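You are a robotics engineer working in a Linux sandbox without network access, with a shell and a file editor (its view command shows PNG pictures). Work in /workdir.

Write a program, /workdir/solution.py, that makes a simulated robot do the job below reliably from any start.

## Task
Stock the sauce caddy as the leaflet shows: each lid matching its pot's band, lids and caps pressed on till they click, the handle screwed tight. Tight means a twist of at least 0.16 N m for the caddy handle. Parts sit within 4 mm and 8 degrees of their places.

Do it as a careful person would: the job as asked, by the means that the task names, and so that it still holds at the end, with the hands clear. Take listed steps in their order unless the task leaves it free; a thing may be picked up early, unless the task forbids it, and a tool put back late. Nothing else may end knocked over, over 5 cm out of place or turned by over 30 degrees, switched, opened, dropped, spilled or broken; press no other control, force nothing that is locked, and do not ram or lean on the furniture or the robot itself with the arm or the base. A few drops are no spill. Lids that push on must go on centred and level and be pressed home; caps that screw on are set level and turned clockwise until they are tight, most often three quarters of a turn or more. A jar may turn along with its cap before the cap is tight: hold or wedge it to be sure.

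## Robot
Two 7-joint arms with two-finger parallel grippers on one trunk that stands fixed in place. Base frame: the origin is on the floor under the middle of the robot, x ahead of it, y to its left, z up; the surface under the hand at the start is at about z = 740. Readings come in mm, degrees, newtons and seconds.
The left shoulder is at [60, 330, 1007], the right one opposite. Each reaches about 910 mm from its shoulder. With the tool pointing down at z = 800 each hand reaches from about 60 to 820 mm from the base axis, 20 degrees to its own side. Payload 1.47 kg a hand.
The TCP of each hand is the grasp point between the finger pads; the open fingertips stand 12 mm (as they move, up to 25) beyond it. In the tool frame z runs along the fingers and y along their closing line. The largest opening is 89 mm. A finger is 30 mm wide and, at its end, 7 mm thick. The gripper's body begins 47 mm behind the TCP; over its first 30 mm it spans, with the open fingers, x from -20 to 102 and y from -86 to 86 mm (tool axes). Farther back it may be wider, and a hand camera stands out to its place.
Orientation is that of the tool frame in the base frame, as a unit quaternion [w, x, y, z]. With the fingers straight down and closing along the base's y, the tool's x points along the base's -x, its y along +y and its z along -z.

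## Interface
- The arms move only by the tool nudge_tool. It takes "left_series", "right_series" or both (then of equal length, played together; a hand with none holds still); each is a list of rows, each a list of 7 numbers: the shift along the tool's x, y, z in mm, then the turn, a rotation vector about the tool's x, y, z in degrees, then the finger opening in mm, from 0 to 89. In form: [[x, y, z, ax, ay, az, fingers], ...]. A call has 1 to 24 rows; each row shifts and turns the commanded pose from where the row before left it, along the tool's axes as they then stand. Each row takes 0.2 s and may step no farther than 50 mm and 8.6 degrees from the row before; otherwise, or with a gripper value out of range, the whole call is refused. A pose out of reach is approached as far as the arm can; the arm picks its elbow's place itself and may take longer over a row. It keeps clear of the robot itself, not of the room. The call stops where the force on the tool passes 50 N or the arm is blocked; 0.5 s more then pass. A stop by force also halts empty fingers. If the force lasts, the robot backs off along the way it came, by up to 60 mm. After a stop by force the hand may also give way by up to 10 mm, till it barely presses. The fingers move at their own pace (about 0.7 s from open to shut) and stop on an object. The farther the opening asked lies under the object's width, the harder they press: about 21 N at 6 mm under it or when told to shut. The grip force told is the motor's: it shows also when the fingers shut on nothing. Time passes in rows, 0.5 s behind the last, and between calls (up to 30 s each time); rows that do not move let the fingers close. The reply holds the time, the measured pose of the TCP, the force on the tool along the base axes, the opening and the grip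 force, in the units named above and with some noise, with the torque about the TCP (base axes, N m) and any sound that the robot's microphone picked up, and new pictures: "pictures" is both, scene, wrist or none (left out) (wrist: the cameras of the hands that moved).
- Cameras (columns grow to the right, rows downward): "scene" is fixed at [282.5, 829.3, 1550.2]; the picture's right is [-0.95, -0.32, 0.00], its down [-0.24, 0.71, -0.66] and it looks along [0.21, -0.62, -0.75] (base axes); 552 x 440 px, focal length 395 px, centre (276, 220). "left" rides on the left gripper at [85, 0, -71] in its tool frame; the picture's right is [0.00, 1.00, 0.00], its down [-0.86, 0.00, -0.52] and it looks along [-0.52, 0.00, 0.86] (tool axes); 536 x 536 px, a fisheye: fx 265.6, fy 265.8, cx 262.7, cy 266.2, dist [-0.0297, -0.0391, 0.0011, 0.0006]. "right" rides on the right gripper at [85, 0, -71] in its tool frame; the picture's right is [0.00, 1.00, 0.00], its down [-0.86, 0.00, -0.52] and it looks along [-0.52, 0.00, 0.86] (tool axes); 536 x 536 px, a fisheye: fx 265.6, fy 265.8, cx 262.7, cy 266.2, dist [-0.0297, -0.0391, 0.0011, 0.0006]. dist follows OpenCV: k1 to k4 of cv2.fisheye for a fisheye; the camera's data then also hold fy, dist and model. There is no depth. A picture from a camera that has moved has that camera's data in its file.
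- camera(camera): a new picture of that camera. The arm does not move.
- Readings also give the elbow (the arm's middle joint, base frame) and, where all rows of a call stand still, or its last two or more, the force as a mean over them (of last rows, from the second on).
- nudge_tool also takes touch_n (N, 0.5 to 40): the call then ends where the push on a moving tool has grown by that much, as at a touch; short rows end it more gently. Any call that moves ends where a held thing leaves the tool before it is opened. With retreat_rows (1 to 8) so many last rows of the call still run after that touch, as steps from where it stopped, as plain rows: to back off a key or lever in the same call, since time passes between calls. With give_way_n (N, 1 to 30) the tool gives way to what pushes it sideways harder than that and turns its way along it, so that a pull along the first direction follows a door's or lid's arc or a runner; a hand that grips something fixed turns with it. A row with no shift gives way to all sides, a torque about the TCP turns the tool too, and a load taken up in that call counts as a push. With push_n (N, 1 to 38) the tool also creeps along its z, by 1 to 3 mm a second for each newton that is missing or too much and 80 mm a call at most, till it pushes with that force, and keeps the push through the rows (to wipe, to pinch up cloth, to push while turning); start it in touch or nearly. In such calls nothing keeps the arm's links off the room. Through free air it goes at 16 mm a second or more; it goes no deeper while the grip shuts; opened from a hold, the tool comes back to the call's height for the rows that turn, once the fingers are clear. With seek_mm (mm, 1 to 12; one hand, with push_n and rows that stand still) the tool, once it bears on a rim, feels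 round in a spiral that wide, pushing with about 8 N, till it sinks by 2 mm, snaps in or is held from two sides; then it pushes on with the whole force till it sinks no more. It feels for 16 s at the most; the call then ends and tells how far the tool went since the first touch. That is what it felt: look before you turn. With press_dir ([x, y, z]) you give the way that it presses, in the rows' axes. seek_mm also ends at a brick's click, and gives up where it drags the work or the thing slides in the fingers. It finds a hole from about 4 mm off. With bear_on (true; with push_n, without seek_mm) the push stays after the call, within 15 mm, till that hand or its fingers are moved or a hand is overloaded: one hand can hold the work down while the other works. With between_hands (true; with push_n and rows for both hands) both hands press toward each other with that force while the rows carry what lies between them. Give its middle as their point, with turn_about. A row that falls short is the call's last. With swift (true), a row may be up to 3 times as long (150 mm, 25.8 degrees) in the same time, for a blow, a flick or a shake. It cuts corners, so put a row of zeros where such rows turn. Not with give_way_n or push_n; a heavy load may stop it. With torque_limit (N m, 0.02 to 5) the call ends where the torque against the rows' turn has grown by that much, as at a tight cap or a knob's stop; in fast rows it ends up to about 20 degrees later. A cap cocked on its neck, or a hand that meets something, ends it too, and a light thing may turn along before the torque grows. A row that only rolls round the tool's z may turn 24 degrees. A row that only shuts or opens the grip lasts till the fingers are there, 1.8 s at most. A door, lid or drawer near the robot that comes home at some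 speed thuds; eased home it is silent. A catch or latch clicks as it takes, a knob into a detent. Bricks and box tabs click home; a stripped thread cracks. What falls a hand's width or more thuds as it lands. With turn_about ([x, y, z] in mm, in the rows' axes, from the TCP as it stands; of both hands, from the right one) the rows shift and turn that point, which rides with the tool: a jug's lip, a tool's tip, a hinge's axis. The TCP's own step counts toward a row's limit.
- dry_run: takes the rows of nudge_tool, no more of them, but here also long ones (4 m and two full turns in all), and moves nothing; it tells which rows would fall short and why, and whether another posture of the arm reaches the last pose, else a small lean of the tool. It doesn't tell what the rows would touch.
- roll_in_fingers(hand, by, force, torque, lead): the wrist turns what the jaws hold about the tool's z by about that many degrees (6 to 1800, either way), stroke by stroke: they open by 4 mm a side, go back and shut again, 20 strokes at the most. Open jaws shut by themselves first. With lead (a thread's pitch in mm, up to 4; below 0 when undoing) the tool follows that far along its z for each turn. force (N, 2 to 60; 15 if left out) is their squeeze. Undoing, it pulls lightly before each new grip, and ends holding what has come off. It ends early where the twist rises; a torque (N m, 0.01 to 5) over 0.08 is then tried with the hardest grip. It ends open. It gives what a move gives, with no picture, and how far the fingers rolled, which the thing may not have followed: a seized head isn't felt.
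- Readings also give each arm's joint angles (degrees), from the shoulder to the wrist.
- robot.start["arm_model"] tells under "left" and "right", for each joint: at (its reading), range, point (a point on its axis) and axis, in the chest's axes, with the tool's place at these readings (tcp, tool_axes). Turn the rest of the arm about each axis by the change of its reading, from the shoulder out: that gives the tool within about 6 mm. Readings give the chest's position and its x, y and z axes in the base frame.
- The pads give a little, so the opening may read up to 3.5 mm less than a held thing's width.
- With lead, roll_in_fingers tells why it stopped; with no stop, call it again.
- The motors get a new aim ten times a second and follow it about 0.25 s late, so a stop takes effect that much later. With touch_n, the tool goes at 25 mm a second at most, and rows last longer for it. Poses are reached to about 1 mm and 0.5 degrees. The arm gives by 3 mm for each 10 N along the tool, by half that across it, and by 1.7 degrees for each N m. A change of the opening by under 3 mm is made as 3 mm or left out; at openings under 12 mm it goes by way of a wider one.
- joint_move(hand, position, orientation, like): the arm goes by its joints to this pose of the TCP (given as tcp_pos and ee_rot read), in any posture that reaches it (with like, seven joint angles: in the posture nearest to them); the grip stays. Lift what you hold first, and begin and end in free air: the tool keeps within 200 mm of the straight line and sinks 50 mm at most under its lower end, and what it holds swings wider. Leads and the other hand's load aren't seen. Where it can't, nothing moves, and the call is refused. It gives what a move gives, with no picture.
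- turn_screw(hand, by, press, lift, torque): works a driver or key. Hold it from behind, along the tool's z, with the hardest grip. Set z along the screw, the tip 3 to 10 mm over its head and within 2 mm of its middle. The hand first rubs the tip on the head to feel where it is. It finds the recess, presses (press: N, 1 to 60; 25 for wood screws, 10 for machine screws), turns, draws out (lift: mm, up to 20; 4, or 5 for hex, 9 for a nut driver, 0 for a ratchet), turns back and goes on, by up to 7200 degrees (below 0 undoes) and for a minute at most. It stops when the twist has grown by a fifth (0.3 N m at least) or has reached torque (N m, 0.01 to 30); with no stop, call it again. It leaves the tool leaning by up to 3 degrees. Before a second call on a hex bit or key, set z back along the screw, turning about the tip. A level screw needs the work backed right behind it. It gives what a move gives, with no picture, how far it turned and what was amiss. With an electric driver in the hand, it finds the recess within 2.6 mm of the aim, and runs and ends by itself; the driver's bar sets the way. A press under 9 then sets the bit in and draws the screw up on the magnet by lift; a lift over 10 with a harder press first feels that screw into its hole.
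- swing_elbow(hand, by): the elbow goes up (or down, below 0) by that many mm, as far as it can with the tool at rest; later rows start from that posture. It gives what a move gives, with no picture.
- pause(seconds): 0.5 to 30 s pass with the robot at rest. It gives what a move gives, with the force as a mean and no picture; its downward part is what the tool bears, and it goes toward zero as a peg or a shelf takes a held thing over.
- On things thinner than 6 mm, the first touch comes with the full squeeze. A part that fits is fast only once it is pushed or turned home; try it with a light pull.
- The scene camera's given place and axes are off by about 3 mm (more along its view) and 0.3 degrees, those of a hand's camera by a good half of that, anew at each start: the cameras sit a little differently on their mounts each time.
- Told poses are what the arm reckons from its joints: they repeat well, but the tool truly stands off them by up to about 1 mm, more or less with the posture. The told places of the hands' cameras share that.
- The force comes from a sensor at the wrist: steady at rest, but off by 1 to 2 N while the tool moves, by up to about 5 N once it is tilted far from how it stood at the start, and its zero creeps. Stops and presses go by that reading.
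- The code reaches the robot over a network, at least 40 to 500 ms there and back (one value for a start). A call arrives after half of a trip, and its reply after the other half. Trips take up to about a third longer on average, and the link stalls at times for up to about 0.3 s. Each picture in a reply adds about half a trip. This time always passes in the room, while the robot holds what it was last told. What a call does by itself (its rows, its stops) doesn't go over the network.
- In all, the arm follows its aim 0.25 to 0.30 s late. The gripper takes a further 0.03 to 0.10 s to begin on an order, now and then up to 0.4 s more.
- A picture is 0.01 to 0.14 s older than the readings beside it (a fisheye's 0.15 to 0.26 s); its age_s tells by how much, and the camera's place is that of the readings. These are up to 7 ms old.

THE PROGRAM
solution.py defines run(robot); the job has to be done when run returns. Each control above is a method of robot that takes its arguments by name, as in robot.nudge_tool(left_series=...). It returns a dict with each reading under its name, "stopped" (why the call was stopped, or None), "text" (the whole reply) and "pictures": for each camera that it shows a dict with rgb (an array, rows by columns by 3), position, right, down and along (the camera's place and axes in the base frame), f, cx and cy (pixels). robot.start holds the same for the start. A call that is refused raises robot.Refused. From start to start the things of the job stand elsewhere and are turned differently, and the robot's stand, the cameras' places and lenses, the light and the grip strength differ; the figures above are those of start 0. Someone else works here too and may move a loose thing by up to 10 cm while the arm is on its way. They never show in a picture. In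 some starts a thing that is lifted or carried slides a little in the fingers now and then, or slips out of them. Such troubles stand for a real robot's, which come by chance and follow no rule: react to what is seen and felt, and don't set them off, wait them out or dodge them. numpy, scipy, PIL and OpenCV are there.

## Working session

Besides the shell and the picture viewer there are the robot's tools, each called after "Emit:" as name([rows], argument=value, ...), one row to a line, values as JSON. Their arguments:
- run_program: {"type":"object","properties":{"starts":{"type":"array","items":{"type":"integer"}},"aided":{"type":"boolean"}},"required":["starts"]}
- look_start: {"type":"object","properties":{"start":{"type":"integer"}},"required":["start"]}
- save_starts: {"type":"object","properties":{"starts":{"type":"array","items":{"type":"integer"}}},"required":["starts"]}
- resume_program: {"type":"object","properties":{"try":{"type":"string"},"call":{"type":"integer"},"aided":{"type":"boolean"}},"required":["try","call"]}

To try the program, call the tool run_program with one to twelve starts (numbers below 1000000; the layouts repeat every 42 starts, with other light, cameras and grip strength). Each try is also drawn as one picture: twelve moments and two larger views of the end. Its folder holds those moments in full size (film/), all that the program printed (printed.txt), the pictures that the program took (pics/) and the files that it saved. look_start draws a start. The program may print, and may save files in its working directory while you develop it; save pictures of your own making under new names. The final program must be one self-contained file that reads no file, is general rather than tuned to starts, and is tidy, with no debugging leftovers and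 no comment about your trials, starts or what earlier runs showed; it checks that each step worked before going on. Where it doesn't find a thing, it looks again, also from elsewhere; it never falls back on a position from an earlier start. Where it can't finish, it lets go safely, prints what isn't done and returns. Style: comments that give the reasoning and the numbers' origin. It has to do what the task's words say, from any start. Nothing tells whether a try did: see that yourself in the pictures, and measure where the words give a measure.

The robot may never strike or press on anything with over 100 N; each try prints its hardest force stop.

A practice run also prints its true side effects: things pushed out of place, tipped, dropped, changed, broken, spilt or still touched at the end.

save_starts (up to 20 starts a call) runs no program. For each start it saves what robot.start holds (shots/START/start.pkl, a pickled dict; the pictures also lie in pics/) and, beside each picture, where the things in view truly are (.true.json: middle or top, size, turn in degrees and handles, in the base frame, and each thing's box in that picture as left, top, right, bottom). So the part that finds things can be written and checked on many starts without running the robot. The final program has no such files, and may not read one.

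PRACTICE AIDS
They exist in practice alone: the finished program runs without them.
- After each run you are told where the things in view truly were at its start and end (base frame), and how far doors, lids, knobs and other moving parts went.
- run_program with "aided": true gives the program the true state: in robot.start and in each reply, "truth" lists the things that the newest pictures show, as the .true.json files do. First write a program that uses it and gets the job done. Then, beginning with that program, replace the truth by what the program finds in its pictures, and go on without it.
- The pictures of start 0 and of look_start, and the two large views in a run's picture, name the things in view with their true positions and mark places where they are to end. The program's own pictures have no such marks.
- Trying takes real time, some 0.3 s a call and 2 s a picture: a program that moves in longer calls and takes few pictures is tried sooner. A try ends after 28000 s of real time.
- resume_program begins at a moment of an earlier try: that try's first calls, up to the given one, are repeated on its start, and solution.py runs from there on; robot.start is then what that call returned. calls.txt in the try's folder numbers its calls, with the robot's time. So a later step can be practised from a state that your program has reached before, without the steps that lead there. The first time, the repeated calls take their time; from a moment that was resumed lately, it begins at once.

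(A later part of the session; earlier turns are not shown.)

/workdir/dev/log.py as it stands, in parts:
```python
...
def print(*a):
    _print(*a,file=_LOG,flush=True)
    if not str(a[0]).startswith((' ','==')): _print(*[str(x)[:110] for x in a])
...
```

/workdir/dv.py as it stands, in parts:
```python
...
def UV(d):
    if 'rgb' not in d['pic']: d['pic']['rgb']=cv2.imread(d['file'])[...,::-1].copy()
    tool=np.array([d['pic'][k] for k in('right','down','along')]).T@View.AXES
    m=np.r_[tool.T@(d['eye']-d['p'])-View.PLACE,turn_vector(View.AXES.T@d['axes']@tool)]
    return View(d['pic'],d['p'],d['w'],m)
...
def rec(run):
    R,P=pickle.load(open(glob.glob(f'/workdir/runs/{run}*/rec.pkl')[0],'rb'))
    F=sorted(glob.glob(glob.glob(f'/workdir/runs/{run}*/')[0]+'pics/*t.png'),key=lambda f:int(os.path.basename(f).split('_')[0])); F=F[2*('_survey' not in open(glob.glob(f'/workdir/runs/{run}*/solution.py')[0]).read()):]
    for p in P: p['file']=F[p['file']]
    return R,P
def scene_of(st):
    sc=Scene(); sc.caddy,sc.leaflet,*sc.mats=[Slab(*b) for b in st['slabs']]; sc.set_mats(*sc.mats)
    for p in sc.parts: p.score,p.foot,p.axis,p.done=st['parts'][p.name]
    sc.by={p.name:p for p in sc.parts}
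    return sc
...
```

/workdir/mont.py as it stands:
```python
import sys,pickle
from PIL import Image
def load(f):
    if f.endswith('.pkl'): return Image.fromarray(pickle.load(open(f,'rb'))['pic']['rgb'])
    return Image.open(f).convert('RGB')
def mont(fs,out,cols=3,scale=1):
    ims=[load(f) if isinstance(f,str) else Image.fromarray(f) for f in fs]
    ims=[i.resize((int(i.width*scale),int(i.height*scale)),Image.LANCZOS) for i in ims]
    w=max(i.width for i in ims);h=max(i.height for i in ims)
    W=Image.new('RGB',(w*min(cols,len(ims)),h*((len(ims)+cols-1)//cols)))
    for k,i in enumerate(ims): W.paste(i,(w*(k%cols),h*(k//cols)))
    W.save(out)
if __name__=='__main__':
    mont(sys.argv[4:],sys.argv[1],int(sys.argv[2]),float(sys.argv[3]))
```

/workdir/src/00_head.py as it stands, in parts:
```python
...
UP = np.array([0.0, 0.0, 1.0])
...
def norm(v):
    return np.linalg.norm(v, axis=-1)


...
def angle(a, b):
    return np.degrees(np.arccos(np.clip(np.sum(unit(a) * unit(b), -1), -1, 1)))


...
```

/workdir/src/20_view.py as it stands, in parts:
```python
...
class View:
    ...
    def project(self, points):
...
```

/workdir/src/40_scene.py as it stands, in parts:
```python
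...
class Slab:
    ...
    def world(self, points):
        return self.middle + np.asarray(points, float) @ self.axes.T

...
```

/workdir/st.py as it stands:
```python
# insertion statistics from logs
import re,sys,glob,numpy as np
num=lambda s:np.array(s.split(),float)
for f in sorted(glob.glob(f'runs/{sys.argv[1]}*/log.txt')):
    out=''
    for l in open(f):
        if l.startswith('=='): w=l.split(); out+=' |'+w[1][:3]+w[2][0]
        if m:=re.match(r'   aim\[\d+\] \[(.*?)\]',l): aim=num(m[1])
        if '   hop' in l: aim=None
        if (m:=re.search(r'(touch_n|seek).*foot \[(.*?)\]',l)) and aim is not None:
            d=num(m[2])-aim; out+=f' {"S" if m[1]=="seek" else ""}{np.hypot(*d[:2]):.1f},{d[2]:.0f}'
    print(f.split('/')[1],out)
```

Emit:
run_program(starts=[102,104,113,121,124,135,117], aided=true)

```text
start 102: the program ran to its end; ended at 1507 s after 727 calls; force stops 0; side effects: none; picture: runs/027_start102/film.png
truly, at the start (base frame, mm): sauce caddy middle [399.0, -36.0, 760.0], turned 179.0 degrees; carrot pot middle [244.0, 299.0, 773.0], turned 19.0 degrees; celery pot middle [406.0, 392.0, 773.0], turned 177.0 degrees; onion pot middle [261.0, -434.0, 773.0], turned 128.0 degrees; garlic pot middle [376.0, -227.0, 773.0], turned -60.0 degrees; tomato pot middle [344.0, 123.0, 764.0], turned -5.0 degrees; walnut pot middle [285.0, -330.0, 773.0], turned -90.0 degrees; oil cruet middle [531.0, 273.0, 797.0], turned -113.0 degrees; vinegar cruet middle [605.0, -372.0, 787.0], turned -173.0 degrees; small salt shaker middle [443.0, 331.0, 783.0], turned -91.0 degrees; small pepper shaker middle [436.0, -431.0, 783.0], turned -174.0 degrees; orange pot lid middle [362.0, 311.0, 756.0], turned -135.0 degrees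; green pot lid middle [243.0, 171.0, 752.0], turned -57.0 degrees; white pot lid middle [356.0, -321.0, 756.0], turned 88.0 degrees; yellow pot lid middle [271.0, -237.0, 756.0], turned 46.0 degrees; red pot lid middle [268.0, 405.0, 756.0], turned 49.0 degrees
truly, at the end (base frame, mm): sauce caddy middle [399.0, -36.0, 760.0], turned 179.0 degrees; carrot pot middle [512.0, 32.0, 771.0], turned 4.0 degrees; celery pot middle [437.0, 34.0, 771.0], turned 147.0 degrees; onion pot middle [364.0, 35.0, 771.0], turned -172.0 degrees; garlic pot middle [290.0, 37.0, 771.0], turned -31.0 degrees; tomato pot middle [510.0, -42.0, 771.0], turned -169.0 degrees; walnut pot middle [288.0, -36.0, 771.0], turned -30.0 degrees; oil cruet middle [509.0, -115.0, 795.0], turned -129.0 degrees; vinegar cruet middle [287.0, -108.0, 795.0], turned -99.0 degrees; small salt shaker middle [442.0, -113.0, 781.0], turned -121.0 degrees; small pepper shaker middle [352.0, -110.0, 781.0], turned -143.0 degrees; orange pot lid middle [512.0, 32.0, 792.0], turned -150.0 degrees; green pot lid middle [437.0, 34.0, 792.0], turned 33.0 degrees; white pot lid middle [364.0, 35.0, 792.0], turned 119.0 degrees; yellow pot lid middle [290.0, 37.0, 792.0], turned 46.0 degrees; red pot lid middle [510.0, -42.0, 792.0], turned -11.0 degrees
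The caddy is stocked.
END 727 1532.6052198410034 144.874022266

start 104: the program ran to its end; ended at 1488 s after 758 calls; force stops 0; side effects: none; picture: runs/027_start104/film.png
truly, at the start (base frame, mm): sauce caddy middle [393.0, 39.0, 760.0], turned -98.0 degrees; carrot pot middle [476.0, 464.0, 773.0], turned 91.0 degrees; celery pot middle [404.0, 481.0, 769.0], turned 51.0 degrees; onion pot middle [321.0, -421.0, 769.0], turned 27.0 degrees; garlic pot middle [413.0, -200.0, 773.0], turned -90.0 degrees; tomato pot middle [297.0, 249.0, 773.0], turned 99.0 degrees; walnut pot middle [496.0, -250.0, 773.0], turned -125.0 degrees; oil cruet middle [694.0, 261.0, 760.0], turned 88.0 degrees; vinegar cruet middle [653.0, -393.0, 787.0], turned -16.0 degrees; small salt shaker middle [472.0, 410.0, 783.0], turned 89.0 degrees; small pepper shaker middle [475.0, -360.0, 783.0], turned -150.0 degrees; orange pot lid middle [412.0, 264.0, 756.0], turned -110.0 degrees; green pot lid middle [315.0, 365.0, 756.0], turned -137.0 degrees; white pot lid middle [318.0, -282.0, 756.0], turned 106.0 degrees; yellow pot lid middle [317.0, -176.0, 756.0], turned -132.0 degrees; red pot lid middle [285.0, 471.0, 751.0], turned 25.0 degrees
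truly, at the end (base frame, mm): sauce caddy middle [393.0, 39.0, 760.0], turned -98.0 degrees; carrot pot middle [339.0, 159.0, 771.0], turned 121.0 degrees; celery pot middle [328.0, 86.0, 771.0], turned -82.0 degrees; onion pot middle [318.0, 12.0, 771.0], turned -168.0 degrees; garlic pot middle [309.0, -61.0, 771.0], turned -76.0 degrees; tomato pot middle [412.0, 149.0, 771.0], turned 84.0 degrees; walnut pot middle [382.0, -71.0, 771.0], turned -80.0 degrees; oil cruet middle [483.0, 139.0, 795.0], turned -168.0 degrees; vinegar cruet middle [453.0, -80.0, 795.0], turned -1.0 degrees; small salt shaker middle [473.0, 73.0, 781.0], turned 59.0 degrees; small pepper shaker middle [462.0, -15.0, 781.0], turned -90.0 degrees; orange pot lid middle [339.0, 159.0, 792.0], turned -140.0 degrees; green pot lid middle [328.0, 86.0, 792.0], turned -167.0 degrees; white pot lid middle [318.0, 12.0, 792.0], turned -177.0 degrees; yellow pot lid middle [309.0, -61.0, 792.0], turned -102.0 degrees; red pot lid middle [412.0, 149.0, 792.0], turned -139.0 degrees
onion lid: it was moved
The caddy is stocked.
END 757 1488.4721367359161 150.342712814

start 113: the program ran to its end; ended at 1350 s after 713 calls; force stops 0; side effects: none; picture: runs/027_start113/film.png
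truly, at the start (base frame, mm): sauce caddy middle [478.0, 80.0, 760.0], turned -90.0 degrees; carrot pot middle [335.0, 390.0, 773.0], turned -90.0 degrees; celery pot middle [413.0, 470.0, 773.0], turned -90.0 degrees; onion pot middle [310.0, -347.0, 773.0], turned -126.0 degrees; garlic pot middle [416.0, -138.0, 773.0], turned -167.0 degrees; tomato pot middle [413.0, 310.0, 773.0], turned -90.0 degrees; walnut pot middle [331.0, -223.0, 773.0], turned -91.0 degrees; oil cruet middle [592.0, 272.0, 797.0], turned 63.0 degrees; vinegar cruet middle [648.0, -340.0, 787.0], turned -158.0 degrees; small salt shaker middle [494.0, 467.0, 783.0], turned -63.0 degrees; small pepper shaker middle [489.0, -264.0, 783.0], turned -91.0 degrees; orange pot lid middle [413.0, 390.0, 756.0], turned -90.0 degrees; green pot lid middle [307.0, 296.0, 756.0], turned -150.0 degrees; white pot lid middle [415.0, -249.0, 756.0], turned -79.0 degrees; yellow pot lid middle [322.0, -93.0, 755.0], turned -175.0 degrees; red pot lid middle [318.0, 522.0, 754.0], turned 155.0 degrees
truly, at the end (base frame, mm): sauce caddy middle [478.0, 80.0, 760.0], turned -90.0 degrees; carrot pot middle [407.0, 191.0, 771.0], turned 155.0 degrees; celery pot middle [408.0, 116.0, 771.0], turned -178.0 degrees; onion pot middle [408.0, 42.0, 771.0], turned -80.0 degrees; garlic pot middle [408.0, -32.0, 771.0], turned -167.0 degrees; tomato pot middle [482.0, 191.0, 771.0], turned -90.0 degrees; walnut pot middle [482.0, -31.0, 771.0], turned -65.0 degrees; oil cruet middle [554.0, 191.0, 795.0], turned 17.0 degrees; vinegar cruet middle [554.0, -31.0, 795.0], turned -112.0 degrees; small salt shaker middle [553.0, 124.0, 781.0], turned -93.0 degrees; small pepper shaker middle [554.0, 35.0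, 781.0], turned -61.0 degrees; orange pot lid middle [407.0, 191.0, 792.0], turned -105.0 degrees; green pot lid middle [408.0, 116.0, 792.0], turned -180.0 degrees; white pot lid middle [408.0, 42.0, 792.0], turned -33.0 degrees; yellow pot lid middle [408.0, -32.0, 792.0], turned 154.0 degrees; red pot lid middle [482.0, 191.0, 792.0], turned 47.0 degrees
carrot pot: stopped in row 4 (left hand): the held thing left the tool; the commanded pose is now the measured
celery pot: it was moved
The caddy is stocked.
END 713 1400.6328692436218 132.009665161

start 121: the program ran to its end; ended at 1731 s after 867 calls; force stops 0; side effects: none; picture: runs/027_start121/film.png
truly, at the start (base frame, mm): sauce caddy middle [344.0, 135.0, 760.0], turned -89.0 degrees; carrot pot middle [285.0, 440.0, 773.0], turned -90.0 degrees; celery pot middle [333.0, 582.0, 769.0], turned 6.0 degrees; onion pot middle [248.0, -292.0, 773.0], turned 11.0 degrees; garlic pot middle [265.0, -74.0, 773.0], turned 3.0 degrees; tomato pot middle [341.0, 364.0, 773.0], turned -61.0 degrees; walnut pot middle [272.0, -146.0, 773.0], turned -64.0 degrees; oil cruet middle [610.0, 388.0, 787.0], turned 130.0 degrees; vinegar cruet middle [592.0, -380.0, 760.0], turned -159.0 degrees; small salt shaker middle [418.0, 561.0, 783.0], turned 148.0 degrees; small pepper shaker middle [384.0, -105.0, 783.0], turned 180.0 degrees; orange pot lid middle [363.0, 440.0, 756.0], turned -90.0 degrees; green pot lid middle [436.0, 491.0, 756.0], turned 91.0 degrees; white pot lid middle [363.0, -180.0, 756.0], turned -90.0 degrees; yellow pot lid middle [439.0, -280.0, 756.0], turned 95.0 degrees; red pot lid middle [244.0, 538.0, 756.0], turned 152.0 degrees
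truly, at the end (base frame, mm): sauce caddy middle [344.0, 135.0, 760.0], turned -89.0 degrees; carrot pot middle [272.0, 244.0, 771.0], turned -117.0 degrees; celery pot middle [273.0, 171.0, 771.0], turned -10.0 degrees; onion pot middle [275.0, 97.0, 771.0], turned -49.0 degrees; garlic pot middle [275.0, 23.0, 771.0], turned 18.0 degrees; tomato pot middle [346.0, 247.0, 771.0], turned -91.0 degrees; walnut pot middle [350.0, 24.0, 771.0], turned -49.0 degrees; oil cruet middle [418.0, 247.0, 795.0], turned 28.0 degrees; vinegar cruet middle [422.0, 25.0, 795.0], turned 35.0 degrees; small salt shaker middle [418.0, 182.0, 781.0], turned 119.0 degrees; small pepper shaker middle [420.0, 92.0, 781.0], turned -165.0 degrees; orange pot lid middle [272.0, 244.0, 792.0], turned -105.0 degrees; green pot lid middle [273.0, 171.0, 792.0], turned -14.0 degrees; white pot lid middle [275.0, 97.0, 792.0], turned -75.0 degrees; yellow pot lid middle [275.0, 23.0, 792.0], turned 156.0 degrees; red pot lid middle [346.0, 247.0, 792.0], turned 107.0 degrees
celery pot: stopped in row 5 (left hand): the held thing left the tool; the commanded pose is now the measured
oil cruet: stopped in row 4 (left hand): the held thing left the tool; the commanded pose is now the measured 
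vinegar cruet: stopped in row 4 (right hand): the held thing left the tool; the commanded pose is now the meas
The caddy is stocked.
END 867 1752.9932746887207 187.532249357

start 124: the program ran to its end; ended at 1514 s after 763 calls; force stops 0; side effects: none; picture: runs/027_start124/film.png
truly, at the start (base frame, mm): sauce caddy middle [552.0, 186.0, 760.0], turned -90.0 degrees; carrot pot middle [385.0, 490.0, 773.0], turned -90.0 degrees; celery pot middle [483.0, 602.0, 773.0], turned -174.0 degrees; onion pot middle [391.0, -221.0, 773.0], turned -105.0 degrees; garlic pot middle [463.0, -50.0, 773.0], turned -90.0 degrees; tomato pot middle [494.0, 408.0, 773.0], turned -162.0 degrees; walnut pot middle [385.0, -130.0, 773.0], turned -90.0 degrees; oil cruet middle [719.0, 521.0, 787.0], turned -134.0 degrees; vinegar cruet middle [643.0, -331.0, 760.0], turned 2.0 degrees; small salt shaker middle [538.0, 479.0, 783.0], turned 53.0 degrees; small pepper shaker middle [461.0, -215.0, 783.0], turned 44.0 degrees; orange pot lid middle [463.0, 490.0, 756.0], turned -90.0 degrees; green pot lid middle [362.0, 362.0, 753.0], turned 78.0 degrees; white pot lid middle [521.0, -133.0, 756.0], turned 163.0 degrees; yellow pot lid middle [385.0, -50.0, 756.0], turned -90.0 degrees; red pot lid middle [385.0, 570.0, 756.0], turned -90.0 degrees
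truly, at the end (base frame, mm): sauce caddy middle [552.0, 186.0, 760.0], turned -90.0 degrees; carrot pot middle [482.0, 297.0, 771.0], turned -177.0 degrees; celery pot middle [482.0, 223.0, 771.0], turned 126.0 degrees; onion pot middle [482.0, 149.0, 771.0], turned -60.0 degrees; garlic pot middle [480.0, 76.0, 771.0], turned -76.0 degrees; tomato pot middle [556.0, 297.0, 771.0], turned 111.0 degrees; walnut pot middle [555.0, 75.0, 771.0], turned -60.0 degrees; oil cruet middle [628.0, 296.0, 795.0], turned -135.0 degrees; vinegar cruet middle [626.0, 75.0, 795.0], turned 113.0 degrees; small salt shaker middle [627.0, 230.0, 781.0], turned 34.0 degrees; small pepper shaker middle [627.0, 141.0, 781.0], turned 59.0 degrees; orange pot lid middle [482.0, 297.0, 792.0], turned -90.0 degrees; green pot lid middle [482.0, 223.0, 792.0], turned 57.0 degrees; white pot lid middle [482.0, 149.0, 792.0], turned -168.0 degrees; yellow pot lid middle [480.0, 76.0, 792.0], turned -77.0 degrees; red pot lid middle [556.0, 297.0, 792.0], turned -104.0 degrees
carrot pot: stopped in row 4 (left hand): the held thing left the tool; the commanded pose is now the measured
tomato pot: it was moved
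celery lid: stopped (left hand): the held thing left the tool; the commanded pose is now the measured one
handle: stopped in row 4 (right hand): the held thing left the tool; the commanded pose is now the measured on
The caddy is stocked.
END 763 1520.7969405651093 173.520048969

start 135: the program ran to its end; ended at 1365 s after 710 calls; force stops 0; side effects: none; picture: runs/027_start135/film.png
truly, at the start (base frame, mm): sauce caddy middle [438.0, 39.0, 760.0], turned -91.0 degrees; carrot pot middle [282.0, 354.0, 773.0], turned -94.0 degrees; celery pot middle [440.0, 493.0, 771.0], turned -152.0 degrees; onion pot middle [243.0, -364.0, 773.0], turned 31.0 degrees; garlic pot middle [364.0, -186.0, 773.0], turned -91.0 degrees; tomato pot middle [435.0, 358.0, 773.0], turned 111.0 degrees; walnut pot middle [228.0, -287.0, 769.0], turned -85.0 degrees; oil cruet middle [551.0, 430.0, 797.0], turned 78.0 degrees; vinegar cruet middle [608.0, -199.0, 787.0], turned -155.0 degrees; small salt shaker middle [367.0, 442.0, 783.0], turned 53.0 degrees; small pepper shaker middle [344.0, -356.0, 783.0], turned -12.0 degrees; orange pot lid middle [360.0, 349.0, 756.0], turned -94.0 degrees; green pot lid middle [359.0, 248.0, 756.0], turned 93.0 degrees; white pot lid middle [362.0, -266.0, 756.0], turned -91.0 degrees; yellow pot lid middle [241.0, -156.0, 753.0], turned 57.0 degrees; red pot lid middle [263.0, 442.0, 756.0], turned 118.0 degrees
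truly, at the end (base frame, mm): sauce caddy middle [439.0, 40.0, 760.0], turned -91.0 degrees; carrot pot middle [369.0, 151.0, 771.0], turned -123.0 degrees; celery pot middle [369.0, 77.0, 771.0], turned 79.0 degrees; onion pot middle [368.0, 4.0, 771.0], turned 92.0 degrees; garlic pot middle [367.0, -70.0, 771.0], turned -61.0 degrees; tomato pot middle [444.0, 150.0, 771.0], turned 81.0 degrees; walnut pot middle [442.0, -71.0, 771.0], turned -54.0 degrees; oil cruet middle [516.0, 149.0, 795.0], turned 34.0 degrees; vinegar cruet middle [513.0, -73.0, 795.0], turned -139.0 degrees; small salt shaker middle [514.0, 84.0, 781.0], turned 24.0 degrees; small pepper shaker middle [513.0, -6.0, 781.0], turned 34.0 degrees; orange pot lid middle [369.0, 151.0, 792.0], turned -153.0 degrees; green pot lid middle [369.0, 77.0, 792.0], turned 78.0 degrees; white pot lid middle [368.0, 4.0, 792.0], turned -77.0 degrees; yellow pot lid middle [367.0, -70.0, 792.0], turned -47.0 degrees; red pot lid middle [444.0, 150.0, 792.0], turned 73.0 degrees
The caddy is stocked.
END 710 1400.876876115799 129.635110663

start 117: the program ran to its end; ended at 1516 s after 686 calls; force stops 0; side effects: none; picture: runs/027_start117/film.png
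truly, at the start (base frame, mm): sauce caddy middle [554.0, 81.0, 760.0], turned -88.0 degrees; carrot pot middle [435.0, 390.0, 773.0], turned -90.0 degrees; celery pot middle [587.0, 425.0, 773.0], turned -94.0 degrees; onion pot middle [422.0, -349.0, 773.0], turned 49.0 degrees; garlic pot middle [513.0, -150.0, 773.0], turned -90.0 degrees; tomato pot middle [536.0, 277.0, 773.0], turned 94.0 degrees; walnut pot middle [435.0, -230.0, 773.0], turned -90.0 degrees; oil cruet middle [650.0, 356.0, 797.0], turned -70.0 degrees; vinegar cruet middle [758.0, -242.0, 787.0], turned -103.0 degrees; small salt shaker middle [589.0, 564.0, 756.0], turned 2.0 degrees; small pepper shaker middle [594.0, -121.0, 783.0], turned -36.0 degrees; orange pot lid middle [513.0, 390.0, 756.0], turned -90.0 degrees; green pot lid middle [387.0, 295.0, 754.0], turned -15.0 degrees; white pot lid middle [513.0, -230.0, 756.0], turned -90.0 degrees; yellow pot lid middle [435.0, -150.0, 756.0], turned -90.0 degrees; red pot lid middle [433.0, 523.0, 754.0], turned 91.0 degrees
truly, at the end (base frame, mm): sauce caddy middle [554.0, 81.0, 760.0], turned -88.0 degrees; carrot pot middle [480.0, 189.0, 771.0], turned -90.0 degrees; celery pot middle [482.0, 115.0, 771.0], turned -124.0 degrees; onion pot middle [485.0, 42.0, 771.0], turned 79.0 degrees; garlic pot middle [488.0, -32.0, 771.0], turned -76.0 degrees; tomato pot middle [554.0, 191.0, 771.0], turned 109.0 degrees; walnut pot middle [562.0, -29.0, 771.0], turned -90.0 degrees; oil cruet middle [626.0, 193.0, 795.0], turned -130.0 degrees; vinegar cruet middle [634.0, -27.0, 795.0], turned -87.0 degrees; small salt shaker middle [627.0, 129.0, 781.0], turned 9.0 degrees; small pepper shaker middle [631.0, 38.0, 781.0],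 turned -36.0 degrees; orange pot lid middle [480.0, 189.0, 792.0], turned -105.0 degrees; green pot lid middle [482.0, 115.0, 792.0], turned -45.0 degrees; white pot lid middle [485.0, 42.0, 792.0], turned -90.0 degrees; yellow pot lid middle [488.0, -32.0, 792.0], turned -75.0 degrees; red pot lid middle [554.0, 191.0, 792.0], turned -15.0 degrees
The caddy is stocked.
END 686 1482.0968234539032 129.28683903
```

```bash
cd /workdir; ls runs/027_start102/film; cat > ends.py <<'E'
# montage of the last wrist picture and last film frame of each try
import cv2,glob,sys,os,numpy as np
T=[]
for d in sorted(glob.glob(f'runs/{sys.argv[1]}*/')):
    F=sorted(glob.glob(d+'pics/*t.png'),key=lambda f:int(os.path.basename(f).split('_')[0]))
    a=cv2.resize(cv2.imread(F[-1])[:400,48:488],(330,300))
    f=cv2.imread(sorted(glob.glob(d+'film/[0-9]*.png'))[-1]); h,w=f.shape[:2]
    b=cv2.resize(f[int(.1*h):int(.7*h),int(.25*w):int(.78*w)],(330,300),interpolation=cv2.INTER_CUBIC)
    im=(255*(np.vstack([a,b])/255)**.7).astype(np.uint8); cv2.putText(im,d.split('start')[1][:-1],(4,20),0,.7,(255,255,255),2); T.append(im)
T+=[T[0]*0]*(-len(T)%4)
cv2.imwrite('v/ends.png',np.vstack([np.hstack(T[i:i+4]) for i in range(0,len(T),4)]))
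E
python3 ends.py 027; python3 st.py 027 | sed 's/ |[a-z]* [0-9.]*,-\?[0-3]\b//g'; grep -h "rolled\|torque asked" runs/027*/log.txt | cut -c1-90; cat runs/027_start102/printed.txt | tail -3
```

```text
00_0s.png
01_39s.png
02_86s.png
03_156s.png
04_248s.png
05_345s.png
06_541s.png
07_742s.png
08_916s.png
09_1075s.png
10_1331s.png
11_1507s.png
027_start102  0.9,1
027_start104  |onil |oilc 0.8,14 1.7,13 2.2,1
027_start113  |carp |celp |oilc 0.1,13 0.2,13 0.6,12 0.6,0 |vinc 0.1,12 1.1,-0
027_start117  |vinc 0.3,12 0.4,-0
027_start121  |carp 0.9,13 0.9,0 |celp |tomp 0.8,13 0.7,13 1.5,15 0.9,13 0.8,0 |oilc |vinc |vinc 0.8,14 2.0,14 0.8,14 1.9,12 2.2,12 3.2,11 3.3,11 4.3,0
027_start124  |carp |tomp |cell |hanc
027_start135  |tomp 0.8,13 0.4,0 |vinc 0.5,13 0.4,13 0.8,13 1.0,13 0.9,13 0.8,13 0.4,12 0.4,12 0.9,-0
   rolled 1060.0 [399.2, -39.4, 902.9]
   rolled 10.0 [399.6, -38.9, 903.1]
      STOP # 722 the twist at the wrist rose to the torque asked for
   rolled 1050.0 [395.1, 39.0, 902.3]
   rolled 20.0 [395.7, 39.1, 902.9]
      STOP # 752 the twist at the wrist rose to the torque asked for
   rolled 1060.0 [481.9, 79.7, 903.0]
   rolled 1.0 [481.5, 79.8, 903.3]
      STOP # 708 the twist at the wrist rose to the torque asked for
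   rolled 1060.0 [557.5, 80.1, 902.0]
   rolled 11.0 [557.8, 80.7, 902.6]
      STOP # 681 the twist at the wrist rose to the torque asked for
   rolled 1060.0 [347.3, 135.0, 902.7]
      STOP # 862 the twist at the wrist rose to the torque asked for
   rolled 1060.0 [555.3, 185.9, 901.4]
   rolled 10.0 [555.4, 186.0, 901.9]
      STOP # 758 the twist at the wrist rose to the torque asked for
   rolled 1060.0 [442.6, 39.7, 901.8]
   rolled 1.0 [442.6, 39.8, 901.8]
      STOP # 705 the twist at the wrist rose to the torque asked for
The caddy is stocked.
END 727 1532.6052198410034 144.874022266
```

View /workdir/v/ends.png

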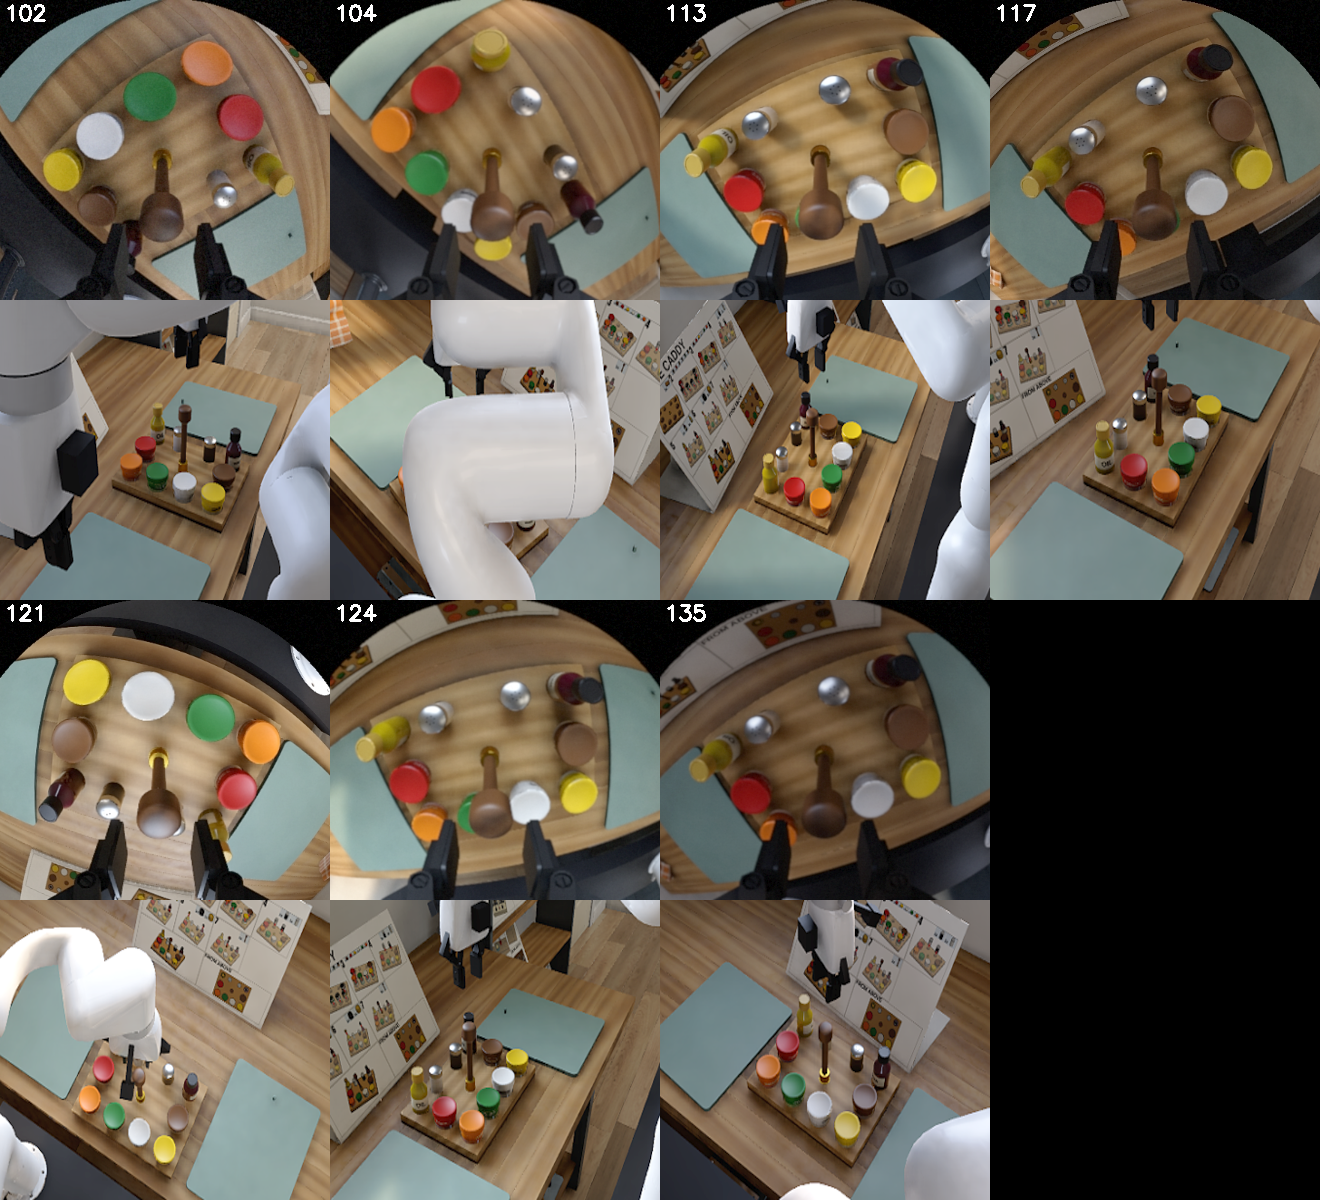

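```bash
cd /workdir && cat > t27.py <<'E'
from dv import *
import json
best=[]
for run in ('027_start104','027_start121','027_start124','024_start96','027_start113'):
    R,P=rec(run); sc=scene_of([r for r in R if r[0]=='stock'][0][3]); L=sc.leaflet
    for p in P:
        d=L.middle-p['eye']; 
        if angle(d,p['axes'][2] if p['axes'].shape==(3,3) else UP)<40: best.append((norm(d),run,p,L))
best.sort(key=lambda b:b[0]); print([(round(b[0]),b[1]) for b in best[:5]])
ims=[]
for _,run,p,L in best[:2]:
    v=UV(p); X,Y=np.meshgrid(np.arange(165,-165,-.5),np.arange(215,-215,-.5),indexing='ij')
    px=v.project(L.world(np.stack([X,Y,0*X],-1))).astype(np.float32)
    ims.append((255*(cv2.remap(v.picture['rgb'],px[...,0],px[...,1],cv2.INTER_CUBIC)/255)**.7).astype(np.uint8))
cv2.imwrite('v/leaf.png',np.hstack(ims)[...,::-1])
E
python3 t27.py; ls v | head -50 | tr '\n' ' '
```

```text
[]
a.png b.png b0.png b1.png b10.png b11.png b12.png b13.png b14.png b15.png b16.png b17.png b18.png b19.png b2.png b20.png b21.png b22.png b23.png b24.png b25.png b26.png b27.png b28.png b29.png b3.png b30.png b31.png b32.png b33.png b34.png b35.png b36.png b37.png b38.png b39.png b4.png b40.png b41.png b5.png b6.png b7.png b8.png b9.png col.pkl ends.png o1.txt o2.txt Traceback (most recent call last):
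  File "/workdir/t27.py", line 15, in <module>
    cv2.imwrite('v/leaf.png',np.hstack(ims)[...,::-1])
                             ~~~~~~~~~^^^^^
    return _nx.concatenate(arrs, 1, dtype=dtype, casting=casting)
           ~~~~~~~~~~~~~~~^^^^^^^^^^^^^^^^^^^^^^^^^^^^^^^^^^^^^^^
ValueError: need at least one array to concatenate
```

```bash
cd /workdir && sed -i "s/p\['axes'\]\[2\] if p\['axes'\].shape==(3,3) else UP)<40/p['pic']['along'])<55/; s/for run in (.*):/for run in [os.path.basename(d) for d in glob.glob('runs\/02[347]*')]:/" t27.py && python3 t27.py; ls *.png 2>/dev/null | tr '\n' ' '; ls runs | head -12 | tr '\n' ' '
```

```text
[(91, '024_start93'), (95, '024_start93'), (96, '024_start93'), (102, '024_start93'), (107, '024_start93')]
002_start1 005_start0 006_start0 007_start0 007_start1 008_start10 008_start11 008_start12 008_start13 008_start2 008_start3 008_start4 
```

```bash
cd /workdir && sed -i "s/<55: best.append((norm(d)/<50 and -d@L.axes[:,2]>150: best.append((norm(d)/" t27.py && python3 t27.py
```

```text
[(184, '024_start93'), (186, '024_start93'), (187, '024_start93'), (191, '024_start93'), (193, '024_start93')]
```

View /workdir/v/leaf.png

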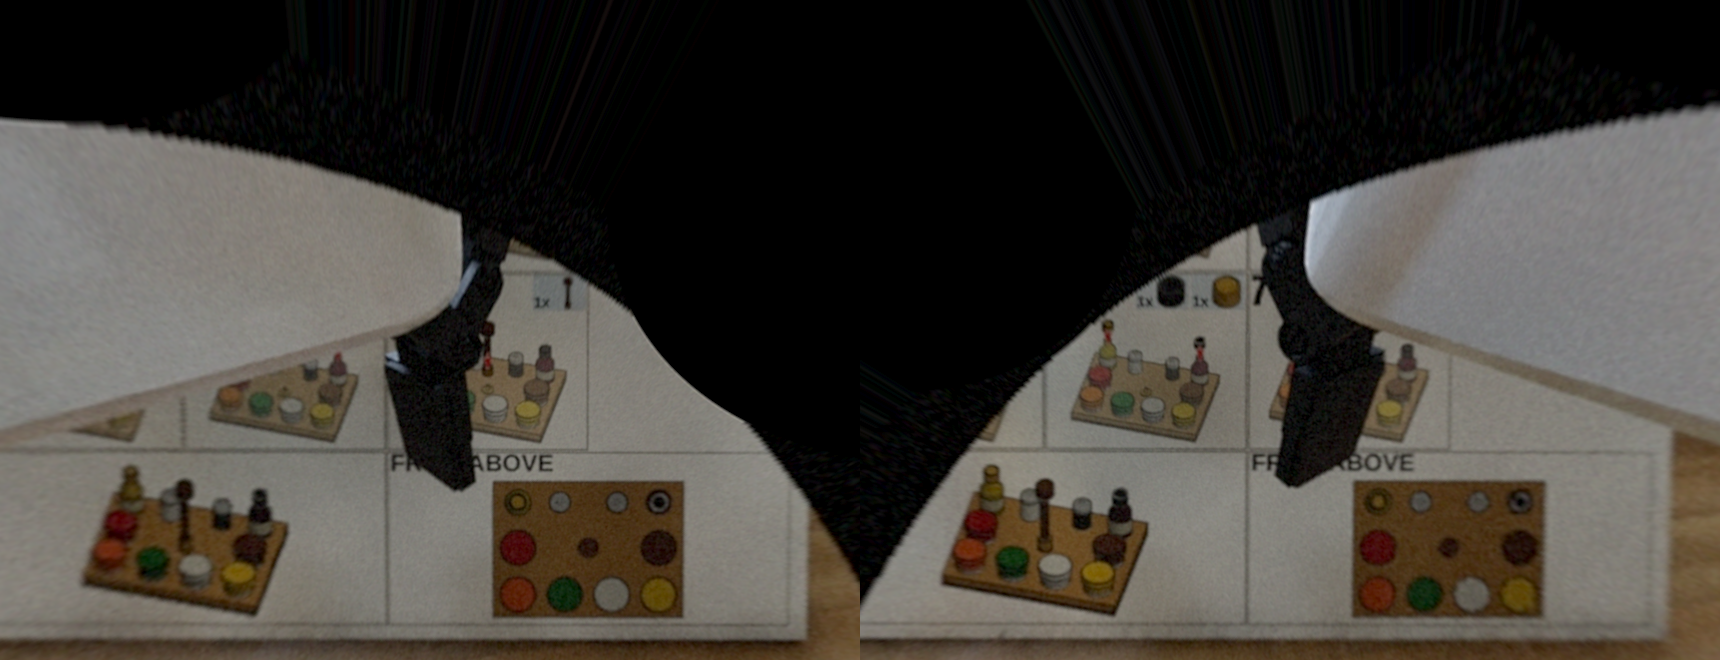

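```bash
cd /workdir; du -sh runs; df -h . | tail -1
```

```text
4.4G	runs
/dev/vda        252G  6.5G   75G   9% /
```

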